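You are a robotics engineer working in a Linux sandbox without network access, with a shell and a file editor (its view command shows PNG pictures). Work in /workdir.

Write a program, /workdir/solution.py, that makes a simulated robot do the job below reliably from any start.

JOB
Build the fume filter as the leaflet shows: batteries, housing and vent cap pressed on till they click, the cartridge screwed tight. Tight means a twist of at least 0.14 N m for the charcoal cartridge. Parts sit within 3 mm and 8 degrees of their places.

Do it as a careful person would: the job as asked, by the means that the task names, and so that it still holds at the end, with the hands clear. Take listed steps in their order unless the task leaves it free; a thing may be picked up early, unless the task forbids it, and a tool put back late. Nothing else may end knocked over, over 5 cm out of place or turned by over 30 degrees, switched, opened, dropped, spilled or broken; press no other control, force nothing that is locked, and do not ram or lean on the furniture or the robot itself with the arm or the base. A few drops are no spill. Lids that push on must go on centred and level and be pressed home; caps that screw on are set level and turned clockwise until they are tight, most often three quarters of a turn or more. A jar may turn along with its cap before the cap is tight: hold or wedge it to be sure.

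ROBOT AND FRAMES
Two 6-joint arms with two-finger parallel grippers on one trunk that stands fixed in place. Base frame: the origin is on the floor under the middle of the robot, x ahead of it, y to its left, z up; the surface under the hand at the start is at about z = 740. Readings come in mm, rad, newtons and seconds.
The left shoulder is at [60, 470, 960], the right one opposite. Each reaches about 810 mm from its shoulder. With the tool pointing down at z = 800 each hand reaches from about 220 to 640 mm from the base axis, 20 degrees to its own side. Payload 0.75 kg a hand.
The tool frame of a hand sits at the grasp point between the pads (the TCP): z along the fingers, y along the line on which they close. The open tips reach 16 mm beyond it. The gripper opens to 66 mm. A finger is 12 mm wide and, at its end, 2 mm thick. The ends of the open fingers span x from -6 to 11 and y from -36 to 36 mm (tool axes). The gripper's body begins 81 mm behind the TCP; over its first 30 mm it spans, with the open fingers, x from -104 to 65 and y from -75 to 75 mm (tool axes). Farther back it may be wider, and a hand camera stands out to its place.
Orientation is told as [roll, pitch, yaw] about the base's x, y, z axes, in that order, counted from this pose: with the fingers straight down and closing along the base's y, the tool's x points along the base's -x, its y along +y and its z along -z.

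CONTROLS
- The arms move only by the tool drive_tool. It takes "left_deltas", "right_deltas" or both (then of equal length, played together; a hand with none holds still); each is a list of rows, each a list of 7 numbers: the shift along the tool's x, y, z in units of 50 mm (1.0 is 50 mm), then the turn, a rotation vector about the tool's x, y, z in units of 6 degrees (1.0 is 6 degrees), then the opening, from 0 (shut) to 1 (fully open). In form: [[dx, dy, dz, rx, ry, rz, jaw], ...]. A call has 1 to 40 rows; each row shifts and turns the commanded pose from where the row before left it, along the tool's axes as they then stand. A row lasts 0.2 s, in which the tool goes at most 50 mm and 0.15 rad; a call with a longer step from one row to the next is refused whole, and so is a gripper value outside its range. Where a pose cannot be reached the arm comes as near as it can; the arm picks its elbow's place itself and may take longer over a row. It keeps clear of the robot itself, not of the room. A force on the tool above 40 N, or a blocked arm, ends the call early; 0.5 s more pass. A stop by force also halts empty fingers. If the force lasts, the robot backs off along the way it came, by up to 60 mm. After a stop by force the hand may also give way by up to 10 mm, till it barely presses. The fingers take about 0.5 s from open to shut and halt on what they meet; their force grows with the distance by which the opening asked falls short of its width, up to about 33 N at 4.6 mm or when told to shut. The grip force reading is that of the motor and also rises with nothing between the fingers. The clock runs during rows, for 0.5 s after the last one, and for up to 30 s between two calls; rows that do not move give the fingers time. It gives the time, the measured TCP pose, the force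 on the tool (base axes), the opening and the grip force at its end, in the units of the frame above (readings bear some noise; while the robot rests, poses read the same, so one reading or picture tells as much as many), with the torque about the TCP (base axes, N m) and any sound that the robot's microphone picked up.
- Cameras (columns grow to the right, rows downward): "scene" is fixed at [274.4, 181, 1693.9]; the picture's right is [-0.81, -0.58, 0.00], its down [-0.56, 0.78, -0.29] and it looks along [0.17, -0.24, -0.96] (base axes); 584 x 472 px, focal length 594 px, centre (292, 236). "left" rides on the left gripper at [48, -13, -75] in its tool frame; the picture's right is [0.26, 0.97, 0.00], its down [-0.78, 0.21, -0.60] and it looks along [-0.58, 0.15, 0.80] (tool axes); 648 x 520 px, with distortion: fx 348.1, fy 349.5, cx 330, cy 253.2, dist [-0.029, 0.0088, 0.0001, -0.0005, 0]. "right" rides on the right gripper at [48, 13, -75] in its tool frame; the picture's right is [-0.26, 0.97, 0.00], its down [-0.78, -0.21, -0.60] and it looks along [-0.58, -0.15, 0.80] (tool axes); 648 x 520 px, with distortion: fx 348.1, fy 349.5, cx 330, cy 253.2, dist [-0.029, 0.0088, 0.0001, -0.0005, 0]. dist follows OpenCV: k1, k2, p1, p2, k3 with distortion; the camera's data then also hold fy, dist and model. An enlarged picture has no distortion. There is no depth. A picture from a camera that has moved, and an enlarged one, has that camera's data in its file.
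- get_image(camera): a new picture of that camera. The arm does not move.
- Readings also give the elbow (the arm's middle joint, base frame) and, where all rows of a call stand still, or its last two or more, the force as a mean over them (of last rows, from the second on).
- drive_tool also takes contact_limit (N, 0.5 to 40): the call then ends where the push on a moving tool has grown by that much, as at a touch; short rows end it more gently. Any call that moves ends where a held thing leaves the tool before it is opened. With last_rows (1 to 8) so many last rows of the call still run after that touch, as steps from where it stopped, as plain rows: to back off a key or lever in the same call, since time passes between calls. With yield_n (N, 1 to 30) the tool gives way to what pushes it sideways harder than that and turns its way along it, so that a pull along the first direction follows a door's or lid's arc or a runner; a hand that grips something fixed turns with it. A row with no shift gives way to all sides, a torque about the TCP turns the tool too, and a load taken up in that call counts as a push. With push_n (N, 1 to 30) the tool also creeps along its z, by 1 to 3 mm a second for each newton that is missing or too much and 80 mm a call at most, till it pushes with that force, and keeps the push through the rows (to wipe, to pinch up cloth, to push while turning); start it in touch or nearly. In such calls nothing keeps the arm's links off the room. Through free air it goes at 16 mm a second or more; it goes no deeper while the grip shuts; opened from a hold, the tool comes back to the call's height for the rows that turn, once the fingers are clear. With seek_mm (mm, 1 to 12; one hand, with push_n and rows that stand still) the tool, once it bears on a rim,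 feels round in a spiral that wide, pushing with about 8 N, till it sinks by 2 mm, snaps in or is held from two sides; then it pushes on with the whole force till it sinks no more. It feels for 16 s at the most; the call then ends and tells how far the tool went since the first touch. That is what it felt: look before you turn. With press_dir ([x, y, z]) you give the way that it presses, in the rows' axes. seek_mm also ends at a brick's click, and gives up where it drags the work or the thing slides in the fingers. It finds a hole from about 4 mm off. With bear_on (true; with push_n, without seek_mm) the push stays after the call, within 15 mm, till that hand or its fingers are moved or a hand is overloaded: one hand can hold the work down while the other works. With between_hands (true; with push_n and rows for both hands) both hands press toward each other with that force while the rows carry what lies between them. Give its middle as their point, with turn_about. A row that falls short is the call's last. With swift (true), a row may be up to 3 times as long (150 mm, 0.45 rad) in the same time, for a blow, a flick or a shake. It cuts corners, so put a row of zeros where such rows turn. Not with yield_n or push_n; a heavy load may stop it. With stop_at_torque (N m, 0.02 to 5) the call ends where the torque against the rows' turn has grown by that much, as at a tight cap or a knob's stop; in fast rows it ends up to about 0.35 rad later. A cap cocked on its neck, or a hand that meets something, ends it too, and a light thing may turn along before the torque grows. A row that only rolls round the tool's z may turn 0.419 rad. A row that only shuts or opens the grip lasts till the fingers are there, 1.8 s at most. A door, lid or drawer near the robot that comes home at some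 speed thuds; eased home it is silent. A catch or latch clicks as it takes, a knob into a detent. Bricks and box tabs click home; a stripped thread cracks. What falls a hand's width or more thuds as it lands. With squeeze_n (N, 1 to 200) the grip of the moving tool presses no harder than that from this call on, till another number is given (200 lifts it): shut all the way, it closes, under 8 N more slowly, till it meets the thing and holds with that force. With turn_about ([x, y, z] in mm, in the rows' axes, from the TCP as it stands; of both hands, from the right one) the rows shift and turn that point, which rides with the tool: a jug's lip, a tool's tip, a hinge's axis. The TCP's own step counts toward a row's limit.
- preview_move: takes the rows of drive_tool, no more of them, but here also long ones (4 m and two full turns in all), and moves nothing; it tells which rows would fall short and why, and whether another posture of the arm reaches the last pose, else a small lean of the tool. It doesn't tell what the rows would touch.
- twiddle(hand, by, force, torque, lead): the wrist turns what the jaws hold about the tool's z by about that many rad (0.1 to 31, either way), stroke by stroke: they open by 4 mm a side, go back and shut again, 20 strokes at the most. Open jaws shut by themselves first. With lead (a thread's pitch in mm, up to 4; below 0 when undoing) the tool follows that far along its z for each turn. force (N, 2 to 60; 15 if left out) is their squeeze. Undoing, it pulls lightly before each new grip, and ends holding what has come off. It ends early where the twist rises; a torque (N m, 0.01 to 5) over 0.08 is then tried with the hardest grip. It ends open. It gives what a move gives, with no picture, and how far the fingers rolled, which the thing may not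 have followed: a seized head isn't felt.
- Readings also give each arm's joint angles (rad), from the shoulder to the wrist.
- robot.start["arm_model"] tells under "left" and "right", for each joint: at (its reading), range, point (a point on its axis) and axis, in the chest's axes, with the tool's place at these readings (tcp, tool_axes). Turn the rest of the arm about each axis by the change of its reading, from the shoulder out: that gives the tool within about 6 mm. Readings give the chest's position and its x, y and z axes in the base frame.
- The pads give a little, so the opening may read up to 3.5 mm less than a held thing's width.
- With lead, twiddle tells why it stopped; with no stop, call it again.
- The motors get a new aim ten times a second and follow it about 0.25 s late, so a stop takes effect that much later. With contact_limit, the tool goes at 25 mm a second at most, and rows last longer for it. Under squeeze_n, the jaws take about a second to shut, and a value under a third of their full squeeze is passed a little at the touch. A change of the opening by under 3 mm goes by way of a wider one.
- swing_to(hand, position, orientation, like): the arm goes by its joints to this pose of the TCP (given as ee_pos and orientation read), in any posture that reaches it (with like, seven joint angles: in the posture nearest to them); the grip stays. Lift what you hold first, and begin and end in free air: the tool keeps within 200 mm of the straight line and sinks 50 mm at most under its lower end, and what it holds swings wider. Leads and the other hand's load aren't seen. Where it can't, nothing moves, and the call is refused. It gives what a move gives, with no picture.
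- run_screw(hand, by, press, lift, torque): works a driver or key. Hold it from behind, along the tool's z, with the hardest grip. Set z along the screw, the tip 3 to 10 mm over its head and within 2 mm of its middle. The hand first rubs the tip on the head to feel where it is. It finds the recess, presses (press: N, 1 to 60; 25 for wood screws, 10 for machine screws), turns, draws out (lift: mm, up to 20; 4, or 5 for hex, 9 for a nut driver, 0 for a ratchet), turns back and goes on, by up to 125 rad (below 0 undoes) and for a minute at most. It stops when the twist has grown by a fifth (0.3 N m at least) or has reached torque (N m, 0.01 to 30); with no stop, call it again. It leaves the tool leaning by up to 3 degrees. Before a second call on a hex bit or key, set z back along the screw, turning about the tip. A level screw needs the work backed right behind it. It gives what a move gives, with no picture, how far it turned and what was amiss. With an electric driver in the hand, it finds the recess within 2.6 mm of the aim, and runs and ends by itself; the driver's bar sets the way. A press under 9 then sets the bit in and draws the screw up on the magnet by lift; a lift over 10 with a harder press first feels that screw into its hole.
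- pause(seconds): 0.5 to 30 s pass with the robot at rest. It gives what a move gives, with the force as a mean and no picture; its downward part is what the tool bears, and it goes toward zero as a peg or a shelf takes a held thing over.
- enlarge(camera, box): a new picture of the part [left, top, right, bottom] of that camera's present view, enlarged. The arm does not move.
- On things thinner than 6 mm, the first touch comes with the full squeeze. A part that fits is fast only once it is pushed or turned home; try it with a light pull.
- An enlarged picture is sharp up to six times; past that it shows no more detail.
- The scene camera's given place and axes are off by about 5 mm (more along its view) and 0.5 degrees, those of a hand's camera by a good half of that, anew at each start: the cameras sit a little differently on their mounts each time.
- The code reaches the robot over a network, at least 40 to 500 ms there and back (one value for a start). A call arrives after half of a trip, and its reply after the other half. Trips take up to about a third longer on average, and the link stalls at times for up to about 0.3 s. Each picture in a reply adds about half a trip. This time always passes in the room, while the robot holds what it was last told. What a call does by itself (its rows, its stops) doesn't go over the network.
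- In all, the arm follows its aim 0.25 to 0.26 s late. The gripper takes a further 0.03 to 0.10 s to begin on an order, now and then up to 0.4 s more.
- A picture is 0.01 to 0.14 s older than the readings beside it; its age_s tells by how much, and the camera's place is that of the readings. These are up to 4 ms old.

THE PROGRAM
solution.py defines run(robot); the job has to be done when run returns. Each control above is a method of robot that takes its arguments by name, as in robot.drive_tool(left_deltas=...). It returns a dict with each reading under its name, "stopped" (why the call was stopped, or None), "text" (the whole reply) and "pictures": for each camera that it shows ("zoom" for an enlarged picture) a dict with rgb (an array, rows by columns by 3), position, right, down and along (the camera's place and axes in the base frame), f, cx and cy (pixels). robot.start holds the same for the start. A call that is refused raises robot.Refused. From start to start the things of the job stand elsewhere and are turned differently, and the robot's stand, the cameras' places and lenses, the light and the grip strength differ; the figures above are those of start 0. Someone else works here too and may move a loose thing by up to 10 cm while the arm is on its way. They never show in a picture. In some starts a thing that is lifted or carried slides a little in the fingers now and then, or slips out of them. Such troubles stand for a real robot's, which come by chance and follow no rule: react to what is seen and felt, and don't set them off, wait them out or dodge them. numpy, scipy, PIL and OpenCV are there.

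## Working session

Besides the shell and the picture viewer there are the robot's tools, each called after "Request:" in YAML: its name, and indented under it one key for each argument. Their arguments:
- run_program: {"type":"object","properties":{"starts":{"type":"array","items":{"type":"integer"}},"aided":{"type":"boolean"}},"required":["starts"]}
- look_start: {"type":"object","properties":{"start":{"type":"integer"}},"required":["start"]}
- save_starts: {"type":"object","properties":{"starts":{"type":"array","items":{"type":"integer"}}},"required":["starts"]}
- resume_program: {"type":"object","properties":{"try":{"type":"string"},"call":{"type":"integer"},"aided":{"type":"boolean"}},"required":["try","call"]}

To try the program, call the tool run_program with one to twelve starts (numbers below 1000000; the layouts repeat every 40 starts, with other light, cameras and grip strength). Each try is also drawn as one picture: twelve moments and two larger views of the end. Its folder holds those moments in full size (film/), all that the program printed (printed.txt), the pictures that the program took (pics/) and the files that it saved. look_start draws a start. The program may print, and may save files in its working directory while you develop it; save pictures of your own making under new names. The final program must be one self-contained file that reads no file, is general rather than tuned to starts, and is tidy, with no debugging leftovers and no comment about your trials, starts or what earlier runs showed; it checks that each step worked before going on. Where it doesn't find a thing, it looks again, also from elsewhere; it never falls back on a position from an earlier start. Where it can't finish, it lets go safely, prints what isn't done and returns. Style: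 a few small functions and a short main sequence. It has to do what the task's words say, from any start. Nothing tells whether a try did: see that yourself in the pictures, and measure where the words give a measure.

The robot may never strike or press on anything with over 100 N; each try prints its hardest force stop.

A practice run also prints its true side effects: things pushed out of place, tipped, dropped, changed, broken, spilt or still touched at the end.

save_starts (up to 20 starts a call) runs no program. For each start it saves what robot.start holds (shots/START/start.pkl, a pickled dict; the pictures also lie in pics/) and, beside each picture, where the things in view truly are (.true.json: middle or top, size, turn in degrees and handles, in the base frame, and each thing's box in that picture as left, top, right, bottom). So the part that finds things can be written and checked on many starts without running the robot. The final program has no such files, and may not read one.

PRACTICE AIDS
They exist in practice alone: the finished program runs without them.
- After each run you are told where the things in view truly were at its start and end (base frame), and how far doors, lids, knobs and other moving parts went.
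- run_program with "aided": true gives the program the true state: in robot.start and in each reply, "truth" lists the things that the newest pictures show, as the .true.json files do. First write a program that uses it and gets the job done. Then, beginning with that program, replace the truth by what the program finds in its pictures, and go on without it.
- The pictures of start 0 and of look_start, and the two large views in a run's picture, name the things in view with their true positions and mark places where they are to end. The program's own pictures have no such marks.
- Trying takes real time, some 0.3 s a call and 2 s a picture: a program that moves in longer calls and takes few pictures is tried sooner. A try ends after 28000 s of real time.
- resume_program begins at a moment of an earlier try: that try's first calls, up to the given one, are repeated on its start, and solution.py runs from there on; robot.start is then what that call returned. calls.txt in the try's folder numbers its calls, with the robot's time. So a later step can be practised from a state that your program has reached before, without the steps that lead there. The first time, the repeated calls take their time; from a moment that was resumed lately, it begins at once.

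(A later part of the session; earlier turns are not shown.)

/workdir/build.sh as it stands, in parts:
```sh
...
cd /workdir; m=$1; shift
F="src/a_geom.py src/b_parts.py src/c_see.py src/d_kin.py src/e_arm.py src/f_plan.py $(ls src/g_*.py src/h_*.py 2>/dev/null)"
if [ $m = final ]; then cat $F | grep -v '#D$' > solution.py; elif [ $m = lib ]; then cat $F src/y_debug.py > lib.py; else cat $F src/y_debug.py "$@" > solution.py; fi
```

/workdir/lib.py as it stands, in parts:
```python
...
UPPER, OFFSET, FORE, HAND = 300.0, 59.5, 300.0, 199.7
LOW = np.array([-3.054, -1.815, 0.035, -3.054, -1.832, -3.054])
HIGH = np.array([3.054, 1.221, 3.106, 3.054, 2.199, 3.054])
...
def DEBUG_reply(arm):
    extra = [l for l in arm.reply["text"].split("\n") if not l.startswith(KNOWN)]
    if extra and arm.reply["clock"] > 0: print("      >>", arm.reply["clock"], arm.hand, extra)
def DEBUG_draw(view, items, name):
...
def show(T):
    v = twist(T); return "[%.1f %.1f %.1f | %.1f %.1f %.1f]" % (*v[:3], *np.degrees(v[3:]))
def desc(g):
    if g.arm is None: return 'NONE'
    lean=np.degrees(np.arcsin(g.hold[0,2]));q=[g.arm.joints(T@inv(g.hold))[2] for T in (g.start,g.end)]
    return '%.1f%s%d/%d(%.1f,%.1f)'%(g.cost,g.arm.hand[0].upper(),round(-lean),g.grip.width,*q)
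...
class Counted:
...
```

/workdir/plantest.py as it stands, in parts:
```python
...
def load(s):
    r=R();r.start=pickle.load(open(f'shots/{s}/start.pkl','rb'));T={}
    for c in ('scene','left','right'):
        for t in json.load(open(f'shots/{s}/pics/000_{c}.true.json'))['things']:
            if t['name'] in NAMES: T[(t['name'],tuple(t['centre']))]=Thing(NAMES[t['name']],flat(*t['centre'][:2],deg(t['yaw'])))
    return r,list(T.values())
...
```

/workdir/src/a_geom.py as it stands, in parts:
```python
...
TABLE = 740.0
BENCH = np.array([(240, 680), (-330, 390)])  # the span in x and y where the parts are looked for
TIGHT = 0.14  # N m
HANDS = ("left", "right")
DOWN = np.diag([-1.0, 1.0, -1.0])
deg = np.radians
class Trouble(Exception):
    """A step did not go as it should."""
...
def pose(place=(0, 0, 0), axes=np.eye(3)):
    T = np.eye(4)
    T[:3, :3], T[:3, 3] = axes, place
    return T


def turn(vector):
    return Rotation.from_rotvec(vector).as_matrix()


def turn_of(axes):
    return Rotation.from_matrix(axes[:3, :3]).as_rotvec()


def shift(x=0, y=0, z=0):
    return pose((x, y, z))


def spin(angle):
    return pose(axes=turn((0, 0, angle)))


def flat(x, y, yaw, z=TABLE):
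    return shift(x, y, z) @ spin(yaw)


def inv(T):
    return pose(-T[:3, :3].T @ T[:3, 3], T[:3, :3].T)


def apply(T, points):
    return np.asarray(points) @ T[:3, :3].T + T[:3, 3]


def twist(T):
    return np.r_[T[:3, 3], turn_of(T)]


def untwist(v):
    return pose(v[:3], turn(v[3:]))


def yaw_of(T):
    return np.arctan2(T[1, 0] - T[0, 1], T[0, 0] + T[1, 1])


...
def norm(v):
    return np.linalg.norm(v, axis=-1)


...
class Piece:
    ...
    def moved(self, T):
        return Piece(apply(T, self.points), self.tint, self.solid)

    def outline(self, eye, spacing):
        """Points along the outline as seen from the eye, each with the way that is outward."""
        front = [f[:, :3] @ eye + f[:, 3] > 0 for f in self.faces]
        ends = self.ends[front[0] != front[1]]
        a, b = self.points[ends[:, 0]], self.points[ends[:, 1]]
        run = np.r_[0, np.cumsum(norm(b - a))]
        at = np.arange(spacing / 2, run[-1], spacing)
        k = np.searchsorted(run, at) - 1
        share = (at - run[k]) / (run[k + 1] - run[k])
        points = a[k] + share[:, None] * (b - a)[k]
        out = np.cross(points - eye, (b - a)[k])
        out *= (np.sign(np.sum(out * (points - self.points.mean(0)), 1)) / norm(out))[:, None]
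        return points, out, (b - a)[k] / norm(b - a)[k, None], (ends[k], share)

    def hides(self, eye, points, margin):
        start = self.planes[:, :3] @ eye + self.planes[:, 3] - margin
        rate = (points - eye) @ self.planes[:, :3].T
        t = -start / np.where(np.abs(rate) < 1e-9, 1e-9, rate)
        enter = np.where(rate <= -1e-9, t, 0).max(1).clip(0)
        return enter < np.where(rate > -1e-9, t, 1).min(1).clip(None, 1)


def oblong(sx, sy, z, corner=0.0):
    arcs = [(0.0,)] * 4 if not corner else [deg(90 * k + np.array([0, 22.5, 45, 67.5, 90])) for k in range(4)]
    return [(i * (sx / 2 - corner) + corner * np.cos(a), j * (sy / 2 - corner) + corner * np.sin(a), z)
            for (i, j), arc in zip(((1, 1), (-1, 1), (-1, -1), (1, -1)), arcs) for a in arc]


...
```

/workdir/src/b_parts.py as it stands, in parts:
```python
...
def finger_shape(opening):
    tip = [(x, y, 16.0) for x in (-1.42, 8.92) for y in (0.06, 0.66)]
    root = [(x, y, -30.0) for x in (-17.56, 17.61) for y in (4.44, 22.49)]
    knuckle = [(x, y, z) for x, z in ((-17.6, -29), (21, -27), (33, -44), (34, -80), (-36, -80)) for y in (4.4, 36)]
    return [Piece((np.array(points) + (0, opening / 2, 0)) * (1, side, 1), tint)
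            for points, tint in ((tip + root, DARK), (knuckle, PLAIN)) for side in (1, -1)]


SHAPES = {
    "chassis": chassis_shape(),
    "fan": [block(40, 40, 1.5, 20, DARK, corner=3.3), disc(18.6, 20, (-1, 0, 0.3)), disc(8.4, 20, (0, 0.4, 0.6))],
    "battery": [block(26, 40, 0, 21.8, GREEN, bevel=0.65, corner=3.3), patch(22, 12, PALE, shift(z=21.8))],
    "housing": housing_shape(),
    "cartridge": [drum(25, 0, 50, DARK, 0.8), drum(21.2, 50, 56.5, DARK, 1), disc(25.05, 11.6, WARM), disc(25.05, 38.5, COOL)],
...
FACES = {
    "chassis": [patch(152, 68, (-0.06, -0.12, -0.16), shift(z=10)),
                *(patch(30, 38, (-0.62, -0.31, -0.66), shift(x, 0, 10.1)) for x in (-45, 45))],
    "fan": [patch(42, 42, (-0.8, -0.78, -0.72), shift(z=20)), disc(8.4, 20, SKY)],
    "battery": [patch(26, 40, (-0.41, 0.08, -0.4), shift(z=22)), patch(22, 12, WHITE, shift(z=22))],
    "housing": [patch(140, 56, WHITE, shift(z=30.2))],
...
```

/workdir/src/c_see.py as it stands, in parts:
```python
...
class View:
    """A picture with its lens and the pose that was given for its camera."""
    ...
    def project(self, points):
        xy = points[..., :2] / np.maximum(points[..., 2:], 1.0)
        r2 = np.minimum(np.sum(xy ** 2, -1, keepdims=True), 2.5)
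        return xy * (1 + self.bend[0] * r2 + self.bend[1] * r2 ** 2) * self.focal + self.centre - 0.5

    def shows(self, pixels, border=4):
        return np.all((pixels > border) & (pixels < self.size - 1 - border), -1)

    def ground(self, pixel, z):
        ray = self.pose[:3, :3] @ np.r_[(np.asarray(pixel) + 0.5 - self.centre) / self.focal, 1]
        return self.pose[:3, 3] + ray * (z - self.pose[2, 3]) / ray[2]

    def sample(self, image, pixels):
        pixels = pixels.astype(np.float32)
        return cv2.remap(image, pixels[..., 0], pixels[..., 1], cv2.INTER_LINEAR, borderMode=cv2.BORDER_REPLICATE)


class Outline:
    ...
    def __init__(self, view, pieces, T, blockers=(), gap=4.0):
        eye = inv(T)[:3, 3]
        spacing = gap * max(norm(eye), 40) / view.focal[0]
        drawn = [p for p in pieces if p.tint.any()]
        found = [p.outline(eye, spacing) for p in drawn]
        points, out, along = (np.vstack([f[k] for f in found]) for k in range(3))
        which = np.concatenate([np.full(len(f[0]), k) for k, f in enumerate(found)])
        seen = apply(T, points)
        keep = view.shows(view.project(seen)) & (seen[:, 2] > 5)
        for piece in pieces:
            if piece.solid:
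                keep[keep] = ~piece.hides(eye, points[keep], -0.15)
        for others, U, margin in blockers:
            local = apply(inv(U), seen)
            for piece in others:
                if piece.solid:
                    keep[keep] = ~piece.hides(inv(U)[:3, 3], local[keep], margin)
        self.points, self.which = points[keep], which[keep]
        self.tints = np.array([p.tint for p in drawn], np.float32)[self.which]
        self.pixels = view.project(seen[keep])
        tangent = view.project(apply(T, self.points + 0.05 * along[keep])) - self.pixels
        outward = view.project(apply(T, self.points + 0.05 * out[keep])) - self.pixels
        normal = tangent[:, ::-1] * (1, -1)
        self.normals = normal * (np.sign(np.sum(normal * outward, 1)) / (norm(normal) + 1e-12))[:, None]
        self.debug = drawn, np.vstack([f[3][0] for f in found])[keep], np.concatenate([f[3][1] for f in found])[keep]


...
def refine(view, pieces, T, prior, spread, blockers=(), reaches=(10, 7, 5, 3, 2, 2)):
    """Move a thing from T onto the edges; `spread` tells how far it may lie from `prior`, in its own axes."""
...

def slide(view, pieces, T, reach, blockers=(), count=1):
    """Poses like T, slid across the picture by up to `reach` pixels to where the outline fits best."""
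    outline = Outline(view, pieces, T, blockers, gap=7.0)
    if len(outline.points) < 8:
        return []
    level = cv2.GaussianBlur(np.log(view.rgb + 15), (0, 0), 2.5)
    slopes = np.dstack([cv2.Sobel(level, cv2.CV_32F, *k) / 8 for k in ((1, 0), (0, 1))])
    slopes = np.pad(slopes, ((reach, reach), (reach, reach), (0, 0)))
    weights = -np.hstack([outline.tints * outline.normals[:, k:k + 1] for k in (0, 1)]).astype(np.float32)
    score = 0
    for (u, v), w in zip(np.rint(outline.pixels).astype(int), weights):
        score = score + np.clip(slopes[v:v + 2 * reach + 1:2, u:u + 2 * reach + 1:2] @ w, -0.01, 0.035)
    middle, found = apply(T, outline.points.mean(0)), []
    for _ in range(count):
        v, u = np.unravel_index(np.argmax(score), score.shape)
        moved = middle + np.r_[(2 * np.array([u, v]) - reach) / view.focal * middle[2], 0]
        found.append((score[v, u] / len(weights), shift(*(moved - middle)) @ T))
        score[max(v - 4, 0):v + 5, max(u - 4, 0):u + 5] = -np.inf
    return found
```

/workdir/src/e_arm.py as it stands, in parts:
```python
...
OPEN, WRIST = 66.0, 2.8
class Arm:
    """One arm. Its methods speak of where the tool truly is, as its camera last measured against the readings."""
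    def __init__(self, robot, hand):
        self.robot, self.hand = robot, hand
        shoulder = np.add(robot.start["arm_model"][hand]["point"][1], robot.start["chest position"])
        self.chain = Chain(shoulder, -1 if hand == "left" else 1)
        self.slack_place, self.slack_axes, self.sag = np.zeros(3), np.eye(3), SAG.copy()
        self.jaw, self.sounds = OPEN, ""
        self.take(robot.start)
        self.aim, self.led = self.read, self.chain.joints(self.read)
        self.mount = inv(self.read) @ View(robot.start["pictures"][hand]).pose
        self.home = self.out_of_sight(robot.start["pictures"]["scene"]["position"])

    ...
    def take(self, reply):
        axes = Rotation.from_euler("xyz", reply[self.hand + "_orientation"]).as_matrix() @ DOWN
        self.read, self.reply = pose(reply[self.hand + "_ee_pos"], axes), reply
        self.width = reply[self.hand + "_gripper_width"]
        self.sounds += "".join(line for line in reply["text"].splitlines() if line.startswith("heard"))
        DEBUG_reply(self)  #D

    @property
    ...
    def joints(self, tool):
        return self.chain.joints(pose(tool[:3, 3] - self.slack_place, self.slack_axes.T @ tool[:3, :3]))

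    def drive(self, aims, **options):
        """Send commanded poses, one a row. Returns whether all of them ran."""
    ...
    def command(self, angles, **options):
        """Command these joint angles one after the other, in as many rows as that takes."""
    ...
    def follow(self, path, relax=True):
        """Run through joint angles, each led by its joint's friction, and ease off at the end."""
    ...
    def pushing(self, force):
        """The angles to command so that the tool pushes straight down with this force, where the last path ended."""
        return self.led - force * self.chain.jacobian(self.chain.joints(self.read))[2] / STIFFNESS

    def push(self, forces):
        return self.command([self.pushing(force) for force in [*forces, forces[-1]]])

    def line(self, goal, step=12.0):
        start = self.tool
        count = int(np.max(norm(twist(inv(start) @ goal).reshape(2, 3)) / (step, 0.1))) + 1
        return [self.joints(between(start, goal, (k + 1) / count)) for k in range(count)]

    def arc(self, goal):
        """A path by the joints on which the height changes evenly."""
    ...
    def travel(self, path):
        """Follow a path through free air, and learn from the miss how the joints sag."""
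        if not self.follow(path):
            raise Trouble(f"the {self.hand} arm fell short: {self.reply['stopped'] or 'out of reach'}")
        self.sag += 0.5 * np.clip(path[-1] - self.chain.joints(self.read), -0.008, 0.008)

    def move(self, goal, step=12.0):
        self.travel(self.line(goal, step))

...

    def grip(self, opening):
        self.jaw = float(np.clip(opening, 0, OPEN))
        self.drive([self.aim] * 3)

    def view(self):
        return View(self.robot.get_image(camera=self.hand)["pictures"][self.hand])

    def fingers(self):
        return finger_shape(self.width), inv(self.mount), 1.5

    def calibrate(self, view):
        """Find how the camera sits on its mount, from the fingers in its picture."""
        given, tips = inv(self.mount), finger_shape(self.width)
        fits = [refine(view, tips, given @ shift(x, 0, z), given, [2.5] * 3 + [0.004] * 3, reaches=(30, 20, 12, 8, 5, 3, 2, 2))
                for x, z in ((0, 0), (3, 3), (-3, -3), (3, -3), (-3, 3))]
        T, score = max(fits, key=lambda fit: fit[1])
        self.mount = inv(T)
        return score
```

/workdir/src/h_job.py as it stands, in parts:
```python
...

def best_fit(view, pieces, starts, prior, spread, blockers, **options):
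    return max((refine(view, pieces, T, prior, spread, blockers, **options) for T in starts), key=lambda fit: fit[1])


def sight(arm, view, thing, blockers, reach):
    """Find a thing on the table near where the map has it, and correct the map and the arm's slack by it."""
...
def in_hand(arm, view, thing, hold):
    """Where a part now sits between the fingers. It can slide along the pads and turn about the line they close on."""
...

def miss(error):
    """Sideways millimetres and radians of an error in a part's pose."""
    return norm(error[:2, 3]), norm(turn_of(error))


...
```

```bash
cd /workdir && cp -r src tmp/src_ctx3 && python3 - <<'E'
p='src/a_geom.py';s=open(p).read()
s=s.replace("(b - a)[k] / norm(b - a)[k, None], (ends[k], share)","(b - a)[k] / norm(b - a)[k, None]")
s=s.replace('"""Points along the outline as seen from the eye, each with the way that is outward."""','"""Points along the outline as seen from the eye, each with the ways that are outward and along."""')
open(p,'w').write(s)
p='src/c_see.py';s=open(p).read()
s="".join(l for l in s.splitlines(True) if "self.debug" not in l)
s=s.replace('''        self.points, self.which = points[keep], which[keep]
        self.tints = np.array([p.tint for p in drawn], np.float32)[self.which]
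''','''        self.points, self.tints = points[keep], np.array([p.tint for p in drawn], np.float32)[which[keep]]
''')
s=s.replace('''    def ground(self, pixel, z):
        ray = self.pose[:3, :3] @ np.r_[(np.asarray(pixel) + 0.5 - self.centre) / self.focal, 1]
        return self.pose[:3, 3] + ray * (z - self.pose[2, 3]) / ray[2]

''','')
s=s.replace('''def slide(view,''','''def best_fit(view, pieces, starts, *priors, **options):
    return max((refine(view, pieces, T, *priors, **options) for T in starts), key=lambda fit: fit[1])


def slide(view,''')
open(p,'w').write(s)

p='src/e_arm.py';s=open(p).read()
s=s.replace('''        self.jaw, self.sounds = OPEN, ""
''','''        self.jaw, self.load, self.snaps, self.pops = OPEN, None, 0, 0
''')
s=s.replace('''        self.sounds += "".join(line for line in reply["text"].splitlines() if line.startswith("heard"))
        DEBUG_reply(self)  #D
''','''        self.listen(reply)
        DEBUG_reply(self)  #D

    def listen(self, reply):
        """Count the latches that were heard to take and to let go."""
        heard = " ".join(line for line in reply["text"].splitlines() if line.startswith("heard"))
        self.snaps, self.pops = self.snaps + heard.count("snap"), self.pops + heard.count("pop")
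        return reply
''')
s=s.replace('''    def push(self, forces):
        return self.command([self.pushing(force) for force in [*forces, forces[-1]]])
''','''    def press(self, most):
        """Push down harder and harder, from where the last path ended, till a latch snaps. Returns whether one did."""
        snaps = self.snaps
        for force in np.arange(3, most + 1, 3):
            if not self.command([self.pushing(force)] * 2) or self.snaps > snaps:
                break
        print("    pressed", force, self.reply[self.hand + "_contact_force"])  #D
        return self.snaps > snaps
''')
s=s.replace('''    def grip(self, opening):
        self.jaw = float(np.clip(opening, 0, OPEN))
        self.drive([self.aim] * 3)

    def view(self):
        return View(self.robot.get_image(camera=self.hand)["pictures"][self.hand])
''','''    def grip(self, opening, squeeze=200):
        self.jaw = float(np.clip(opening, 0, OPEN))
        self.drive([self.aim] * (3 if opening else 9), squeeze_n=squeeze)

    def view(self):
        view = View(self.listen(self.robot.get_image(camera=self.hand))["pictures"][self.hand])
        view.pose = self.tool @ self.mount
        return view
''')
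s=s.replace('''        fits = [refine(view, tips, given @ shift(x, 0, z), given, [2.5] * 3 + [0.004] * 3, reaches=(30, 20, 12, 8, 5, 3, 2, 2))
                for x, z in ((0, 0), (3, 3), (-3, -3), (3, -3), (-3, 3))]
        T, score = max(fits, key=lambda fit: fit[1])
        self.mount = inv(T)
        return score''','''        starts = [given @ shift(x, 0, z) for x, z in ((0, 0), (3, 3), (-3, -3), (3, -3), (-3, 3))]
        T, score = best_fit(view, tips, starts, given, [2.5] * 3 + [0.004] * 3, reaches=(30, 20, 12, 8, 5, 3, 2, 2))
        print("calibrated", self.hand, "%.2f" % score, show(inv(given) @ T))  #D
        self.mount = inv(T)''')
s=s.replace('''        self.mount = inv(self.read) @ View(robot.start["pictures"][hand]).pose
''','''        self.calibrate(View(robot.start["pictures"][hand]))
''').replace("given, tips = inv(self.mount), finger_shape(self.width)","given, tips = inv(view.pose) @ self.read, finger_shape(self.width)")
open(p,'w').write(s)
E
cat > src/f_plan.py <<'E'


# ---------------------------------------------------------------- the things on the table

class Grip(NamedTuple):
    yaw: float             # of the hand on the part
    width: float           # between the pads
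    tips: float            # how high on the part the fingertips end
    ledge: bool = False    # the tips rest on the part
    upright: bool = False  # the hand stands right on the part's axis
    price: float = 0.0


class Kind(NamedTuple):
    size: tuple
    sides: int           # in how many turns it looks the same
    grips: tuple         # those that serve to mount it
    spare: tuple = ()    # more that serve to move it about on the mat
    seats: tuple = ()    # where it goes, on the chassis
    entry: float = 0.0   # how far above its seat it rests when it has missed
    inside: float = 0.0  # and how far at the most when it has gone in
    press: float = 0.0   # the most newtons it may take to click


ROUND = 16
AROUND = np.arange(8) * np.pi / 8
KINDS = {
    "chassis": Kind((152, 68, 21), 2, (), (Grip(0, 47, 10, True), Grip(np.pi / 2, 47, 10, True))),
    "fan": Kind((40, 40, 20), 4, (Grip(0, 40, 9),), (), (shift(z=10),), 6, 2),
    "battery": Kind((26, 40, 22), 2, (Grip(0, 40, 8), Grip(np.pi / 2, 26, 8, price=1.5)), (),
                    (shift(45, 0, 10.5), shift(-45, 0, 10.5)), 6.5, 5.2, 27),
    "housing": Kind((140, 56, 40), 2, (Grip(0, 56, 10),), tuple(Grip(yaw, 32, 30, True, price=1.5) for yaw in AROUND),
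                    (shift(z=10.5),), 10, 6.5, 36),
    "cartridge": Kind((50, 50, 57), ROUND, (Grip(0, 50, 26, upright=True),), (Grip(0, 50, 26),), (shift(z=42.5),), 9, 8),
    "dust filter": Kind((34, 34, 20), ROUND, (Grip(0, 34, 11),), (), (shift(z=92.5),), 7, 4),
    "vent cap": Kind((50, 50, 25), ROUND, (Grip(0, 50, 9),), (), (shift(z=92.5),), 7, 5, 36),
}
ON_HOUSING = (Grip(np.pi / 2, 54, 40.7, True, True),)
ON_CARTRIDGE = tuple(Grip(yaw, 50, 70, upright=True) for yaw in AROUND)


class Thing:
    """A part, with the parts that have been mounted on it."""

    def __init__(self, name, at=None):
        self.name, self.kind, self.pose = name, KINDS[name], at
        self.pieces, self.faces, self.top = SHAPES[name], FACES[name], self.kind.size[2]
        self.grips, self.radius = self.kind.grips + self.kind.spare, norm(self.pieces[0].points[:, :2]).max()
        corners = np.array(oblong(*self.kind.size[:2], 5, self.radius * (self.kind.sides == ROUND)))
        self.rim = np.vstack([*np.linspace(corners, np.roll(corners, 1, 0), 10), corners * (0.5, 0, 1)])

    def add(self, part, seat):
        self.pieces = self.pieces + [piece.moved(seat) for piece in part.pieces]
        self.faces = self.faces + [face.moved(seat) for face in part.faces]
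        self.top = max(self.top, seat[2, 3] + part.top)
        if part.name == "battery":
            self.grips = self.grips[:1]
        if part.name == "housing":
            self.grips = [grip._replace(tips=grip.tips + seat[2, 3]) for grip in part.kind.grips]

    def gap(self, points, most=25.0):
        local = apply(inv(self.pose), points)
        local = local[(local[:, 2] < self.top + most) & (norm(local[:, :2]) < self.radius + most)]
        solid = [p.planes for p in self.pieces if p.solid and len(local)]
        return min([most] + [(local @ planes[:, :3].T + planes[:, 3]).max(1).min() for planes in solid])


class Bench:
    """The arms, the assembly, the parts that are still loose, and how far the work has got."""

    def __init__(self, robot):
        self.robot, self.arms = robot, [Arm(robot, hand) for hand in HANDS]
        self.scene, self.mat = View(robot.start["pictures"]["scene"]), None
        self.steps = [(name, seat) for name, kind in KINDS.items() for seat in kind.seats]
        self.base, self.loose = Thing("chassis"), [Thing(name) for name, _ in self.steps]
        self.clicks, self.untight = 0, False

    def others(self, *things):
        return [other for other in (self.base, *self.loose) if other not in things and other.pose is not None]

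    def on_mat(self, points):
        return np.abs(points[:, :2] - points[:, :2].clip(*self.mat)).max() < 8 and points[:, 0].min() > 255

    def distances(self, place):
        return sorted(norm(place[:2, 3] - arm.chain.shoulder[:2]) for arm in self.arms)

    def unlatched(self):
        return sum(arm.snaps - arm.pops for arm in self.arms) < self.clicks

    def undone(self):
        return (["pressing the housing home"] * self.unlatched() + ["tightening the cartridge"] * self.untight
                + ["mounting the " + name for name, _ in self.steps])


# ---------------------------------------------------------------- choosing a hand and a grasp

PADS = 10.0
NO_WAY, STOPOVER = 40.0, 3.0
LEANS = deg([0, 8, 16, 24, 32, 40, -10, -20, -30])
UPRIGHT_REACH = 572.0  # from the shoulder


class Grasp(NamedTuple):
    cost: float
    thing: Thing = None
    arm: Arm = None
    grip: Grip = None
    hold: np.ndarray = None   # the part's pose in the tool's frame
    start: np.ndarray = None  # its pose where it is taken and where it is put, each in the turn that suits the arm
    end: np.ndarray = None
    mounts: bool = False      # whether that end is its seat


def cheapest(grasps):
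    return min(grasps, key=lambda grasp: grasp.cost, default=Grasp(NO_WAY))


@functools.lru_cache(None)
def hand_points(opening):
    """Points all over the fingers and on the front of the gripper's body, in the tool's frame."""
    points = [(x, y, z) for x in np.linspace(-104, 65, 10) for y in np.linspace(-75, 75, 9) for z in (-81, -111)]
    for z in np.r_[16:-30:-6, -30:-81:-12]:
        low, high, thick = (np.interp(z, (-80, -30, 16), v) for v in ((-36, -18, -1.5), (34, 18, 9), (36, 23, 1)))
        points += [(x, side * (opening / 2 + y), z) for x in np.linspace(low, high, 4) for y in (0, thick) for side in (1, -1)]
    return np.array(points)


def opening_for(grip):
    return min(grip.width + (12 if grip.ledge else 20), OPEN)


def holds(grips):
    """The ways to hold a part: a price, the grip, and the part's pose in the tool's frame."""
    for grip in grips:
        for lean in LEANS[:1] if grip.upright else LEANS:
            height = grip.tips + (16 - PADS) * np.cos(lean) + 5.2 * abs(np.sin(lean))
            tool = spin(grip.yaw) @ pose((0, 0, height), turn((0, -lean, 0)) @ DOWN) @ shift(0 if grip.upright else -3.75, 0, -PADS)
            yield grip.price + (lean / 0.45) ** 2 + 0.5 * (lean < 0), grip, inv(tool)


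def strain(arm, tool):
    """How awkward it is for the arm to have the tool here, and somewhat higher."""
    price = 0.0
    for q in (arm.joints(tool), arm.joints(shift(z=55) @ tool)):
        room = np.minimum(q - LOW, HIGH - q).min()
        if q[2] < 0.6 or room < 0.14 or q[4] < 0.3:
            return np.inf
        price += 5 * max(1.15 - q[2], 0) ** 2 + max(0.6 - room, 0) + 0.02 * q[5] ** 2
    return price if apply(tool, [(0, 0, -90), (0, 0, -HAND)])[:, 0].min() > 245 else np.inf


def crowding(tool, opening, wall, loose, base):
    """A price for the hand's coming near the loose things, the assembly or the leaflet that leans back from `wall`."""
    points = apply(tool, hand_points(opening))
    leaflet = np.min(wall + 0.65 * (points[:, 2] - TABLE) - points[:, 0])
    least = min([leaflet, 4 * base.gap(points) + 4 if base else 25] + [thing.gap(points) for thing in loose])
    return np.inf if least < 3 else max(18 - least, 0) ** 2 / 50


def easiest(grasp, place, loose, base=None, limit=NO_WAY, sides=None):
    """Of the turns in which a part looks the same at a place (on the base, or else on the mat), the easiest, with its price."""
    turned = [place @ spin(a) for a in np.linspace(0, 2 * np.pi, sides or grasp.thing.kind.sides, endpoint=False)]
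    opening, weight = (grasp.grip.width + 6, 1.5) if base else (opening_for(grasp.grip), 1.0)
    wall = max(555.0, apply(place, grasp.thing.rim)[:, 0].max() + 10)
    best = limit, None
    for price, k in sorted((weight * strain(grasp.arm, T @ inv(grasp.hold)), k) for k, T in enumerate(turned)):
        if price < best[0]:
            price += crowding(turned[k] @ inv(grasp.hold), opening, wall, loose, base)
            best = min(best, (price, turned[k]), key=lambda choice: choice[0])
    return best


def grasps_at(bench, thing, grips, seat=None):
    """All ways to hold a thing where it lies, or at a seat, the cheapest first."""
    found, base = [], bench.base
    site = (thing.pose, bench.others(thing)) if seat is None else (base.pose @ seat, bench.others(thing, base), base)
    for (price, grip, hold), arm in itertools.product(holds(grips), bench.arms):
        cost, start = easiest(Grasp(0, thing, arm, grip, hold), *site)
        if start is not None:
            found.append(Grasp(price + cost, thing, arm, grip, hold, start))
    return sorted(found, key=lambda grasp: grasp.cost)


def best_to(grasps, place, loose, base=None, limit=NO_WAY):
    """The best of these grasps to take a part on to a place; one without an arm if none stays under the limit."""
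    best = Grasp(limit)
    for grasp in grasps:
        if grasp.cost < best.cost:
            cost, end = easiest(grasp, place, loose, base, best.cost - grasp.cost)
            best = best if end is None else grasp._replace(cost=grasp.cost + cost, end=end, mounts=base is not None)
    return best


def free_spots(bench, thing, ghosts=()):
    """Poses for a part on the mat where nothing is in its way, each with the room around it."""
    turns = {2: 6, 4: 3, ROUND: 1}[thing.kind.sides]
    for x, y, k in itertools.product(range(290, 516, 25), range(-200, 201, 25), range(turns)):
        spot = flat(x, y, 2 * np.pi / thing.kind.sides * k / turns)
        points = apply(spot, thing.rim)
        room = min(other.gap(points, 45) for other in [*bench.others(thing), *ghosts]) if bench.on_mat(points) else 0
        if room > 15:
            yield room, spot


def route(bench, thing, seat):
    """The first grasp on a part's way to its seat, priced for the whole way. It may end at a stopover on the mat."""
    base, others = bench.base, bench.others(thing)
    best = best_to(grasps_at(bench, thing, thing.kind.grips), base.pose @ seat, bench.others(thing, base), base)
    if best.cost > STOPOVER:
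        outs, ins = grasps_at(bench, thing, thing.grips)[:8], grasps_at(bench, thing, thing.kind.grips, seat)[:6]
        for room, spot in free_spots(bench, thing):
            rest = STOPOVER + (45 - room) / 30 + best_to(ins, spot, others, limit=best.cost - STOPOVER).cost
            first = best_to(outs, spot, others, limit=2 * (best.cost - rest))
            best = first._replace(cost=rest + first.cost / 2) if first.arm else best
    return best


def to_better_place(bench, thing, grasps, ghosts=()):
    """Of these grasps, the one that best takes a part to a free spot within easy reach."""
    best = Grasp(2 * NO_WAY)
    for room, spot in free_spots(bench, thing, ghosts):
        near, far = bench.distances(spot)
        remote = (max(near - 535, 0) + 0.5 * (far - 500) + 2 * (45 - room)) / 16
        grasp = best_to(grasps, spot, bench.others(thing), limit=best.cost - remote)
        best = grasp._replace(cost=grasp.cost + remote) if grasp.arm else best
    return best


def clear_away(bench, parts, ghosts=()):
    """A grasp that takes the first of these parts that can be taken to a better place."""
    for part in parts:
        grasp = to_better_place(bench, part, grasps_at(bench, part, part.grips)[:8], ghosts)
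        if grasp.arm:
            return grasp
    raise Trouble("there is no way to get at the next part")


def nearest(bench, thing, place):
    return sorted(bench.others(thing, bench.base), key=lambda part: part.gap(apply(place, thing.rim), 200))


def bring_near(bench):
    """A grasp that slides the assembly to where a hand can stand upright on it, or that first clears its way."""
    base, ways = bench.base, []
    gaps = {part: part.gap(apply(base.pose, base.rim)) for part in bench.loose}
    for step in itertools.product(range(-180, 181, 15), repeat=2):
        path = [shift(*point) for point in np.linspace((0, 0), step, 7)[1:]]
        near = bench.distances(path[-1] @ base.pose)[0]
        if near < UPRIGHT_REACH - 17 and bench.on_mat(apply(path[-1] @ base.pose, base.rim)):
            swept = np.vstack([apply(T @ base.pose, base.rim) for T in path])
            blockers = [part for part in bench.loose if part.gap(swept) < min(14, gaps[part] - 1)]
            squeezed = sum(25 - part.gap(swept[-len(base.rim):]) for part in bench.loose if part not in blockers)
            ways.append(((norm(np.array(step)) + 2 * max(near - 530, 0) + 2 * squeezed) / 40 + 8 * len(blockers), path, blockers))
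    ways, grasps = sorted(ways, key=lambda way: way[0])[:20], grasps_at(bench, base, base.grips)[:8]
    if ways and ways[0][2]:
        return clear_away(bench, ways[0][2], [Thing("chassis", T @ base.pose) for T in ways[0][1]])
    best = cheapest(grasp._replace(cost=price + grasp.cost + max(easiest(grasp, T @ grasp.start, bench.loose, sides=1)[0] for T in path),
                                   end=path[-1] @ grasp.start)
                    for (price, path, blockers), grasp in itertools.product(ways, grasps) if not blockers)
    return best if best.cost < NO_WAY else clear_away(bench, nearest(bench, base, base.pose))


def next_grasp(bench):
    """What to take next, and where to."""
    base, (name, seat) = bench.base, bench.steps[0]
    if any(part.name == "cartridge" for part in bench.loose) and bench.distances(base.pose)[0] > UPRIGHT_REACH:
        return bring_near(bench)
    parts = [part for part in bench.loose if part.name == name]
    best = cheapest(route(bench, part, seat) for part in parts)
    if best.arm:
        return best
    crowded = base.pose @ seat if grasps_at(bench, parts[0], parts[0].grips) else parts[0].pose
    return clear_away(bench, nearest(bench, parts[0], crowded))
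E
cat > src/g_survey.py <<'E'


# ---------------------------------------------------------------- finding the parts in a picture of the whole bench

CELL, BORDER = 2.5, 40
CHART = np.stack(np.meshgrid(*(np.arange(low - CELL * BORDER, high + CELL * BORDER, CELL) for low, high in BENCH), indexing="ij"), -1)
INNER = np.s_[BORDER:-BORDER, BORDER:-BORDER]


class Chart:
    """A view redrawn as from straight above, with its colours told against the mat's."""

    def __init__(self, view):
        self.view, self.plain = view, 0.0
        middle = norm(CHART - (420, 20)) < 140
        self.plain = np.nanmedian(self.colours(0)[middle], 0)
        mask = cv2.morphologyEx(np.uint8(self.likeness(np.zeros(3), 0) > 0.5), cv2.MORPH_OPEN, np.ones((5, 5)))
        labels = cv2.connectedComponents(mask)[1]
        self.mat = np.percentile(CHART[labels == np.bincount(labels[middle & (mask > 0)], minlength=1).argmax()], (0.3, 99.7), 0)

    def colours(self, height):
        view = self.view
        pixels = view.project(apply(inv(view.pose), np.dstack([CHART, np.full(CHART.shape[:2], TABLE + height)])))
        return np.where(view.shows(pixels, 0)[..., None], np.log(view.sample(view.smooth, pixels) + 15) - self.plain, np.nan)

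    def likeness(self, colour, height):
        off = self.colours(height) - colour
        light = off.mean(-1)
        hue = norm(off - light[..., None]) / (0.06 + 0.2 * norm(colour - colour.mean()))
        return np.nan_to_num(1 / (1 + (light / 0.3) ** 2 + hue ** 2)).astype(np.float32)

    def marks(self, thing):
        """For each face that shows: where the chart has its colour, and points just inside and just outside its edge."""
        above = np.array([0, 0, 1e4])
        for face in thing.faces:
            edge, out, _ = face.outline(above, max(4, np.ptp(face.points[:, :2], axis=0).max() / 14))
            shown = ~np.any([p.hides(above, edge - 3 * out + (0, 0, 7), 0) for p in thing.pieces if p.solid], 0)
            if shown.mean() > 0.3:
                yield self.likeness(face.tint, face.points[0, 2]), (edge - 3 * out)[shown], (edge + 4 * out)[shown]

    def by_colour(self, thing):
        """The likeliest poses of a thing, each with a score."""
        marks, places = list(self.marks(thing)), CHART[INNER]
        period = 2 * np.pi / (1 if thing.name == "chassis" else thing.kind.sides)
        yaws = [0.0] if thing.kind.sides == ROUND else np.arange(0, period, 4 / thing.radius)
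        scores = np.zeros((len(yaws), *places.shape[:2]), np.float32)
        for (score, yaw), (likeness, *rings) in itertools.product(zip(scores, yaws), marks):
            for points, sign in zip(rings, (1, -1)):
                cells = np.rint(apply(spin(yaw), points)[:, :2] / CELL).astype(int) + BORDER
                score += sum(likeness[i:i + len(score), j:j + score.shape[1]] for i, j in cells) * (sign / len(cells) / len(marks))
        best = scores.max(0) - np.minimum(norm(places - places.clip(*self.mat)) / 400, 0.2)
        for _ in range(4):
            i, j = np.unravel_index(best.argmax(), best.shape)
            yield best[i, j], flat(*places[i, j], yaws[scores[:, i, j].argmax()])
            best[norm(places - places[i, j]) < 25] = -1

    def finds(self, thing):
        """Those poses, moved onto the picture's edges and scored by them too."""
        for score, at in self.by_colour(thing):
            if score > 0.2:
                guess = inv(self.view.pose) @ at
                starts = [guess @ spin(deg(a)) for a in ((0, -30, 30) if thing.name == "fan" else (0,))]
                T, edges = best_fit(self.view, thing.pieces, starts, guess, [4, 4, 0.5, 0.01, 0.01, 0.5], reaches=(4, 3, 2, 2))
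                yield score + edges, flat(*(self.view.pose @ T)[:2, 3], yaw_of(self.view.pose @ T)), thing

    def locate(self, things, known=()):
        """Give their poses to those of the things that show apart from the known ones. Returns the rest."""
        missing, known = list(things), list(known)
        finds = [find for thing in things for find in self.finds(thing)]
        for score, at, thing in sorted(finds, key=lambda find: (find[2].name != "chassis", -find[0])):
            if score > 0.85 and thing in missing and all(other.gap(apply(at, [(0, 0, 5)])) > 8 for other in known):
                print("      found", thing.name, "%.2f" % score, show(at), "" if thing.pose is None else "%.0f" % norm(at[:2, 3] - thing.pose[:2, 3]))  #D
                thing.pose = at
                missing.remove(thing)
                known.append(thing)
        return missing
E
python3 - <<'E'
p='/workdir/src/h_job.py';s=open(p).read()
s=s.replace('''def best_fit(view, pieces, starts, prior, spread, blockers, **options):
    return max((refine(view, pieces, T, prior, spread, blockers, **options) for T in starts), key=lambda fit: fit[1])


''','')
s=s[:s.index("def miss(error):")]+'''def lie(arm, part, base, seat):
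    """How a part that stands on the assembly lies to its seat."""
    view = arm.view()
    sight(arm, view, base, [arm.fingers(), (part.pieces, inv(view.pose) @ base.pose @ seat, 4.0)], 24)
    camera = inv(arm.tool @ arm.mount)
    guess, blockers = camera @ base.pose @ seat, [arm.fingers(), (base.pieces, camera @ base.pose, -0.5)]
    T, score = best_fit(view, part.pieces, [guess @ shift(z=z) for z in (0, 3, 6)], guess, [1.5, 1.5, 4, 0.04, 0.04, 0.04], blockers, reaches=(6, 4, 3, 2))
    DEBUG_draw(view, [(part.pieces, T, blockers)], "lie " + part.name)  #D
    print("      lie", part.name, "%.2f" % score, show(inv(guess) @ T))  #D
    if score < 0.3:
        raise Trouble(f"the {part.name} is not on its seat")
    return inv(guess) @ T


def within(error, millimetres, degrees):
    return norm(error[:2, 3]) < millimetres and norm(turn_of(error)) < deg(degrees)


# ---------------------------------------------------------------- taking and placing

def carry(arm, goal, things, load=np.zeros((0, 3))):
    """Lift the hand over what stands along its way, go to above the goal, and come down to it."""
    points = np.vstack([hand_points(OPEN), load])
    if norm(goal[:2, 3] - arm.tool[:2, 3]) < 25 and norm(turn_of(inv(goal) @ arm.tool)) < 0.2:
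        return arm.move(goal)
    trace = np.array([arm.chain.tool(q)[:2, 3] for q in arm.arc(goal)])
    top = max([0] + [thing.top for thing in things if norm(trace - thing.pose[:2, 3]).min() < thing.radius + 100])
    start, end = (shift(z=max(TABLE + top + 25 - apply(T, points)[:, 2].min(), 0)) @ T for T in (arm.tool, goal))
    if norm(start[:3, 3] - arm.tool[:3, 3]) > 1:
        arm.move(start, 20)
    arm.travel(arm.arc(end))
    if norm(end[:3, 3] - goal[:3, 3]) > 1:
        arm.move(goal, 20)


def reach(grasp, others):
    """Bring the open fingers around a thing, or down on its ledge. Returns the thing's pose in the tool's frame."""
    arm, thing, grip = grasp.arm, grasp.thing, grasp.grip
    turned, over = inv(thing.pose) @ grasp.start, thing.top - grip.tips + 7

    def goal(rise):
        return shift(z=rise) @ thing.pose @ turned @ inv(grasp.hold)

    arm.jaw = opening_for(grip)
    carry(arm, goal(over) @ shift(z=-30), [thing, *others])
    sight(arm, arm.view(), thing, [arm.fingers()], 70)
    for rise in (over, 4 * grip.ledge):
        for _ in range(4):
            arm.move(goal(rise), 8)
            sight(arm, arm.view(), thing, [arm.fingers()], 24)
            error = inv(grasp.hold) @ inv(goal(rise)) @ arm.tool @ grasp.hold
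            print("    reach", thing.name, rise, show(error))  #D
            if within(error, 2, 2) and (rise or abs(error[2, 3]) < 2.5):
                break
    if grip.ledge:
        arm.follow(arm.line(goal(-2), 3), relax=False)
    return untwist(twist(inv(arm.tool) @ goal(0)) * (1, 0, 1, 0, 1, 0)) @ grasp.hold


def take_hold(grasp, others):
    arm, hold = grasp.arm, reach(grasp, others)
    if grasp.grip.ledge:
        arm.rest()
    arm.grip(0)
    print("    gripped", arm.width, arm.reply[arm.hand + "_grasp_force"])  #D
    if abs(arm.width + 1.2 - grasp.grip.width) > 3:
        raise Trouble(f"the fingers missed the {grasp.thing.name}")
    return hold


def pick(grasp, others):
    """Take a part from the table. Returns its pose in the tool's frame."""
    arm, hold = grasp.arm, take_hold(grasp, others)
    arm.load = grasp._replace(cost=0, hold=hold)
    arm.move(shift(z=15) @ arm.tool)
    return in_hand(arm, arm.view(), grasp.thing, hold)


def let_go(arm, rise):
    arm.rest()
    arm.grip(arm.width + 9)
    arm.load = None
    arm.move(shift(z=rise) @ arm.tool)


def drag(grasp, others):
    """Slide the assembly along the mat; it is too heavy to lift."""
    take_hold(grasp, others)
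    grasp.arm.follow(grasp.arm.line(shift(*(grasp.end - grasp.start)[:2, 3]) @ grasp.arm.tool, 6))
    print("    dragged", grasp.arm.reply[grasp.arm.hand + "_contact_force"], grasp.arm.width)  #D
    grasp.thing.pose = grasp.end
    let_go(grasp.arm, 45)


def set_down(grasp, hold, others):
    """Stand a held part on the mat."""
    arm, thing, spot = grasp.arm, grasp.thing, grasp.end
    carry(arm, shift(z=12) @ spot @ inv(hold), others, apply(hold, thing.pieces[0].points))
    hold = in_hand(arm, arm.view(), thing, hold)
    arm.follow(arm.line(shift(z=-4) @ spot @ inv(hold), 4), relax=False)
    stands = arm.tool @ hold
    print("    set down", show(inv(spot) @ stands), arm.reply[arm.hand + "_contact_force"])  #D
    if stands[2, 3] > TABLE + 9:
        raise Trouble(f"something lies where the {thing.name} was to stand")
    thing.pose = flat(*stands[:2, 3], yaw_of(stands))
    let_go(arm, 45)


def look(arm, thing, hold, base, reach=20):
    """Take one picture of the held part and the assembly. Returns the part's pose in the hand."""
    view = arm.view()
    hold = in_hand(arm, view, thing, hold)
    sight(arm, view, base, [arm.fingers(), (thing.pieces, inv(arm.mount) @ hold, 1.0)], reach)
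    return hold


def line_up(arm, thing, hold, base, seat, others):
    """Bring a held part to just above its seat. Returns its pose in the hand.

    The housing hides what is under it, so it looks from the side and then goes by the readings.
    """
    def goal(rise, aside=0.0):
        return shift(z=rise) @ base.pose @ seat @ inv(hold) @ shift(y=aside)

    clear = max(base.top - seat[2, 3], thing.kind.entry) + 8
    aside = -48 * np.sign(arm.mount[1, 3]) * (thing.name == "housing")
    carry(arm, goal(clear, aside) @ shift(z=-20), [base, *others], apply(hold, thing.pieces[0].points))
    hold = look(arm, thing, hold, base, 70)
    if aside:
        arm.move(goal(clear, aside))
        hold = look(arm, thing, hold, base)
    arm.move(goal(clear))
    for _ in range(6):
        arm.move(goal(thing.kind.entry + 4), 8)
        hold = hold if aside else look(arm, thing, hold, base)
        print("    line_up", show(inv(base.pose @ seat) @ arm.tool @ hold))  #D
        if within(inv(base.pose @ seat) @ arm.tool @ hold, 0.8, 1.2):
            break
    return hold


def insert(arm, thing, hold, base, seat, others):
    """Lower a held part into its seat and, if it is one that clicks, press it till it does."""
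    snaps = arm.snaps
    for _ in range(5):
        hold = line_up(arm, thing, hold, base, seat, others)
        arm.follow(arm.line(shift(z=-1) @ base.pose @ seat @ inv(hold), 2.5), relax=False)
        if arm.snaps > snaps:
            return
        if thing.name != "housing":
            hold = look(arm, thing, hold, base)
        error = inv(base.pose @ seat) @ arm.tool @ hold
        print("    DOWN", thing.name, show(error), arm.reply[arm.hand + "_contact_force"])  #D
        if error[2, 3] < thing.kind.inside and (arm.press(thing.kind.press) if thing.kind.press else within(error, 2.5, 4)):
            return
        print("    MISSED")  #D
        arm.move(shift(z=thing.kind.entry + 8) @ arm.tool)
    raise Trouble(f"the {thing.name} does not go in")


# ---------------------------------------------------------------- screwing the cartridge on

def wind(arm, q, angle):
    """Command the wrist to turn on clockwise from the angles q, which follow. Returns the twist that it then feels."""
    start = q.copy()
    q[5] += angle * arm.chain.sense
    if not arm.command([(start + q) / 2, q, q]):
        raise Trouble("the cartridge could not be turned")
    print(" %.2f" % -np.dot(arm.reply[arm.hand + "_wrist_torque"], arm.read[:3, 2]), end="")  #D
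    return -np.dot(arm.reply[arm.hand + "_wrist_torque"], arm.read[:3, 2])


def stroke(arm):
    """Turn the cartridge as far as the wrist goes, in a grip too light to pull the housing off. Returns whether it ran home."""
    arm.grip(0, 7)
    arm.rest()
    q, stiff = arm.chain.joints(arm.read) + arm.sag, 0
    while q[5] * arm.chain.sense < WRIST - 0.55 and stiff < 3:
        stiff = stiff + 1 if wind(arm, q, 0.05 if stiff else 0.3) > TIGHT else 0
    print("  stroke", arm.reply[arm.hand + "_contact_force"], arm.width)  #D
    return stiff == 3


def tighten(arm):
    """Give it a last firm twist, pushing down so that the chassis stays. Returns whether the twist was well over tight."""
    arm.grip(0, 18)
    arm.follow(arm.line(shift(z=-2) @ arm.tool, 2), relax=False)
    q, twists = arm.pushing(6), [0.0, 0.0]
    while len(twists) < 12 and twists[-2] < 2.5 * TIGHT:
        twists = sorted(twists + [wind(arm, q, 0.05)])
    print("  TIGHTEN", ["%.2f" % t for t in twists[-2:]], arm.reply[arm.hand + "_contact_force"], arm.width)  #D
    return twists[-2] > 1.7 * TIGHT


def new_stroke(arm, part, base, seat):
    """Open the hand, turn the wrist back and centre the fingers on the cartridge again."""
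    hold = next(holds(part.kind.grips))[2]

    def centred(error):
        place = base.pose @ seat @ shift(z=error[2, 3])
        return place @ spin(yaw_of(inv(place) @ arm.tool @ hold)) @ inv(hold)

    arm.grip(OPEN)
    q = arm.joints(centred(lie(arm, part, base, seat)))
    arm.travel([np.r_[q[:5], a] for a in np.linspace(arm.chain.joints(arm.read)[5], -WRIST * arm.chain.sense, 40)])
    for _ in range(3):
        goal = centred(lie(arm, part, base, seat))
        print("    centre", show(inv(goal) @ arm.tool))  #D
        if within(inv(goal) @ arm.tool, 1.2, 1.5):
            break
        arm.move(goal)


def screw(bench, arm):
    """Screw down the cartridge that the hand is around, till it is tight or the housing's latch is heard to let go."""
    part, seat = Thing("cartridge"), KINDS["cartridge"].seats[0]
    for _ in range(7):
        if stroke(arm) and not bench.unlatched():
            if lie(arm, part, bench.base, seat)[2, 3] > 3:
                raise Trouble("the cartridge jams before it is down")
            bench.untight = not tighten(arm)
        if bench.unlatched() or not bench.untight:
            arm.grip(OPEN)
            return arm.move(shift(z=45) @ arm.tool)
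        new_stroke(arm, part, bench.base, seat)
    raise Trouble("the cartridge does not tighten")
'''
open(p,'w').write(s)
E
cat > src/h_main.py <<'E'


# ---------------------------------------------------------------- the job

def scene_chart(bench):
    corners = bench.scene.project(apply(inv(bench.scene.pose), list(itertools.product(*BENCH, (TABLE, TABLE + 60)))))
    box = [int(v) for v in np.clip([corners.min(0), corners.max(0)], 0, bench.scene.size - 1).ravel()]
    DEBUG_truth(bench)  #D
    return Chart(View(bench.robot.enlarge(camera="scene", box=box)["pictures"]["zoom"]))


def park(bench):
    for arm in bench.arms:
        if norm(arm.tool[:3, 3] - arm.home[:3, 3]) > 40:
            carry(arm, arm.home, bench.others())


def survey(bench):
    """Find everything anew with the arms out of the way: by the scene camera, and what it misses by the hands' cameras."""
    park(bench)
    chart = scene_chart(bench)
    bench.mat, missing = chart.mat, chart.locate([bench.base, *bench.loose])
    for arm in bench.arms:
        if missing:
            carry(arm, pose((300, -90 * arm.chain.sense, 1060), DOWN), [])
            missing = Chart(arm.view()).locate(missing, bench.others(*missing))
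            park(bench)
    if missing:
        raise Trouble("not found: " + ", ".join(thing.name for thing in missing))


def free_hands(bench):
    """After a mishap, stand what a hand still holds on the mat, and open the fingers."""
    for arm in bench.arms:
        if arm.load and arm.width > 15:
            thing = arm.load.thing
            arm.move(shift(z=20) @ arm.tool)
            if scene_chart(bench).locate([bench.base]):
                Chart(arm.view()).locate([bench.base])
            grasp = to_better_place(bench, thing, [arm.load])
            set_down(grasp if grasp.arm else arm.load._replace(end=arm.load.start), arm.load.hold, bench.others(thing))
        if arm.jaw == 0:
            arm.grip(arm.width + 16)
        arm.load = None


def upright_on(bench, grips):
    """Bring a hand down on the assembly with one of these grips. Returns its arm."""
    grasp = cheapest(grasps_at(bench, bench.base, grips))
    if not grasp.arm:
        raise Trouble("the assembly is out of reach")
    reach(grasp, bench.loose)
    return grasp.arm


def mount(bench, grasp, hold):
    """Put a held part in its seat and fasten it."""
    arm, part, base = grasp.arm, grasp.thing, bench.base
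    seat = inv(base.pose) @ grasp.end
    insert(arm, part, hold, base, seat, bench.others(part, base))
    arm.load = None
    bench.steps.pop(0)
    bench.loose.remove(part)
    bench.clicks += part.kind.press > 0
    bench.untight = part.name == "cartridge"
    if bench.untight:
        screw(bench, arm)
    else:
        let_go(arm, 40)
    base.add(part, seat)


def advance(bench):
    """Make the next move."""
    if bench.unlatched():
        arm = upright_on(bench, ON_HOUSING)
        arm.press(KINDS["housing"].press)
        arm.move(shift(z=45) @ arm.tool)
    elif bench.untight:
        screw(bench, upright_on(bench, ON_CARTRIDGE))
    else:
        grasp = next_grasp(bench)
        print("PLAN", grasp.thing.name, desc(grasp), grasp.mounts, bench.robot.n)  #D
        others = bench.others(grasp.thing)
        if grasp.thing is bench.base:
            drag(grasp, others)
        elif grasp.mounts:
            mount(bench, grasp, pick(grasp, others))
        else:
            set_down(grasp, pick(grasp, others), others)


def run(robot):
    robot = Counted(robot)  #D
    bench, troubles = Bench(robot), 0
    for _ in range(40):
        try:
            free_hands(bench)
            survey(bench)
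            if not bench.undone() or troubles > 10:
                break
            advance(bench)
        except (Trouble, robot.Refused) as trouble:
            print("Trouble:", trouble)
            troubles += 1
    print("Not done: " + "; ".join(bench.undone()) if bench.undone() else "The fume filter is built.")
E
```

```text
(no output)
```

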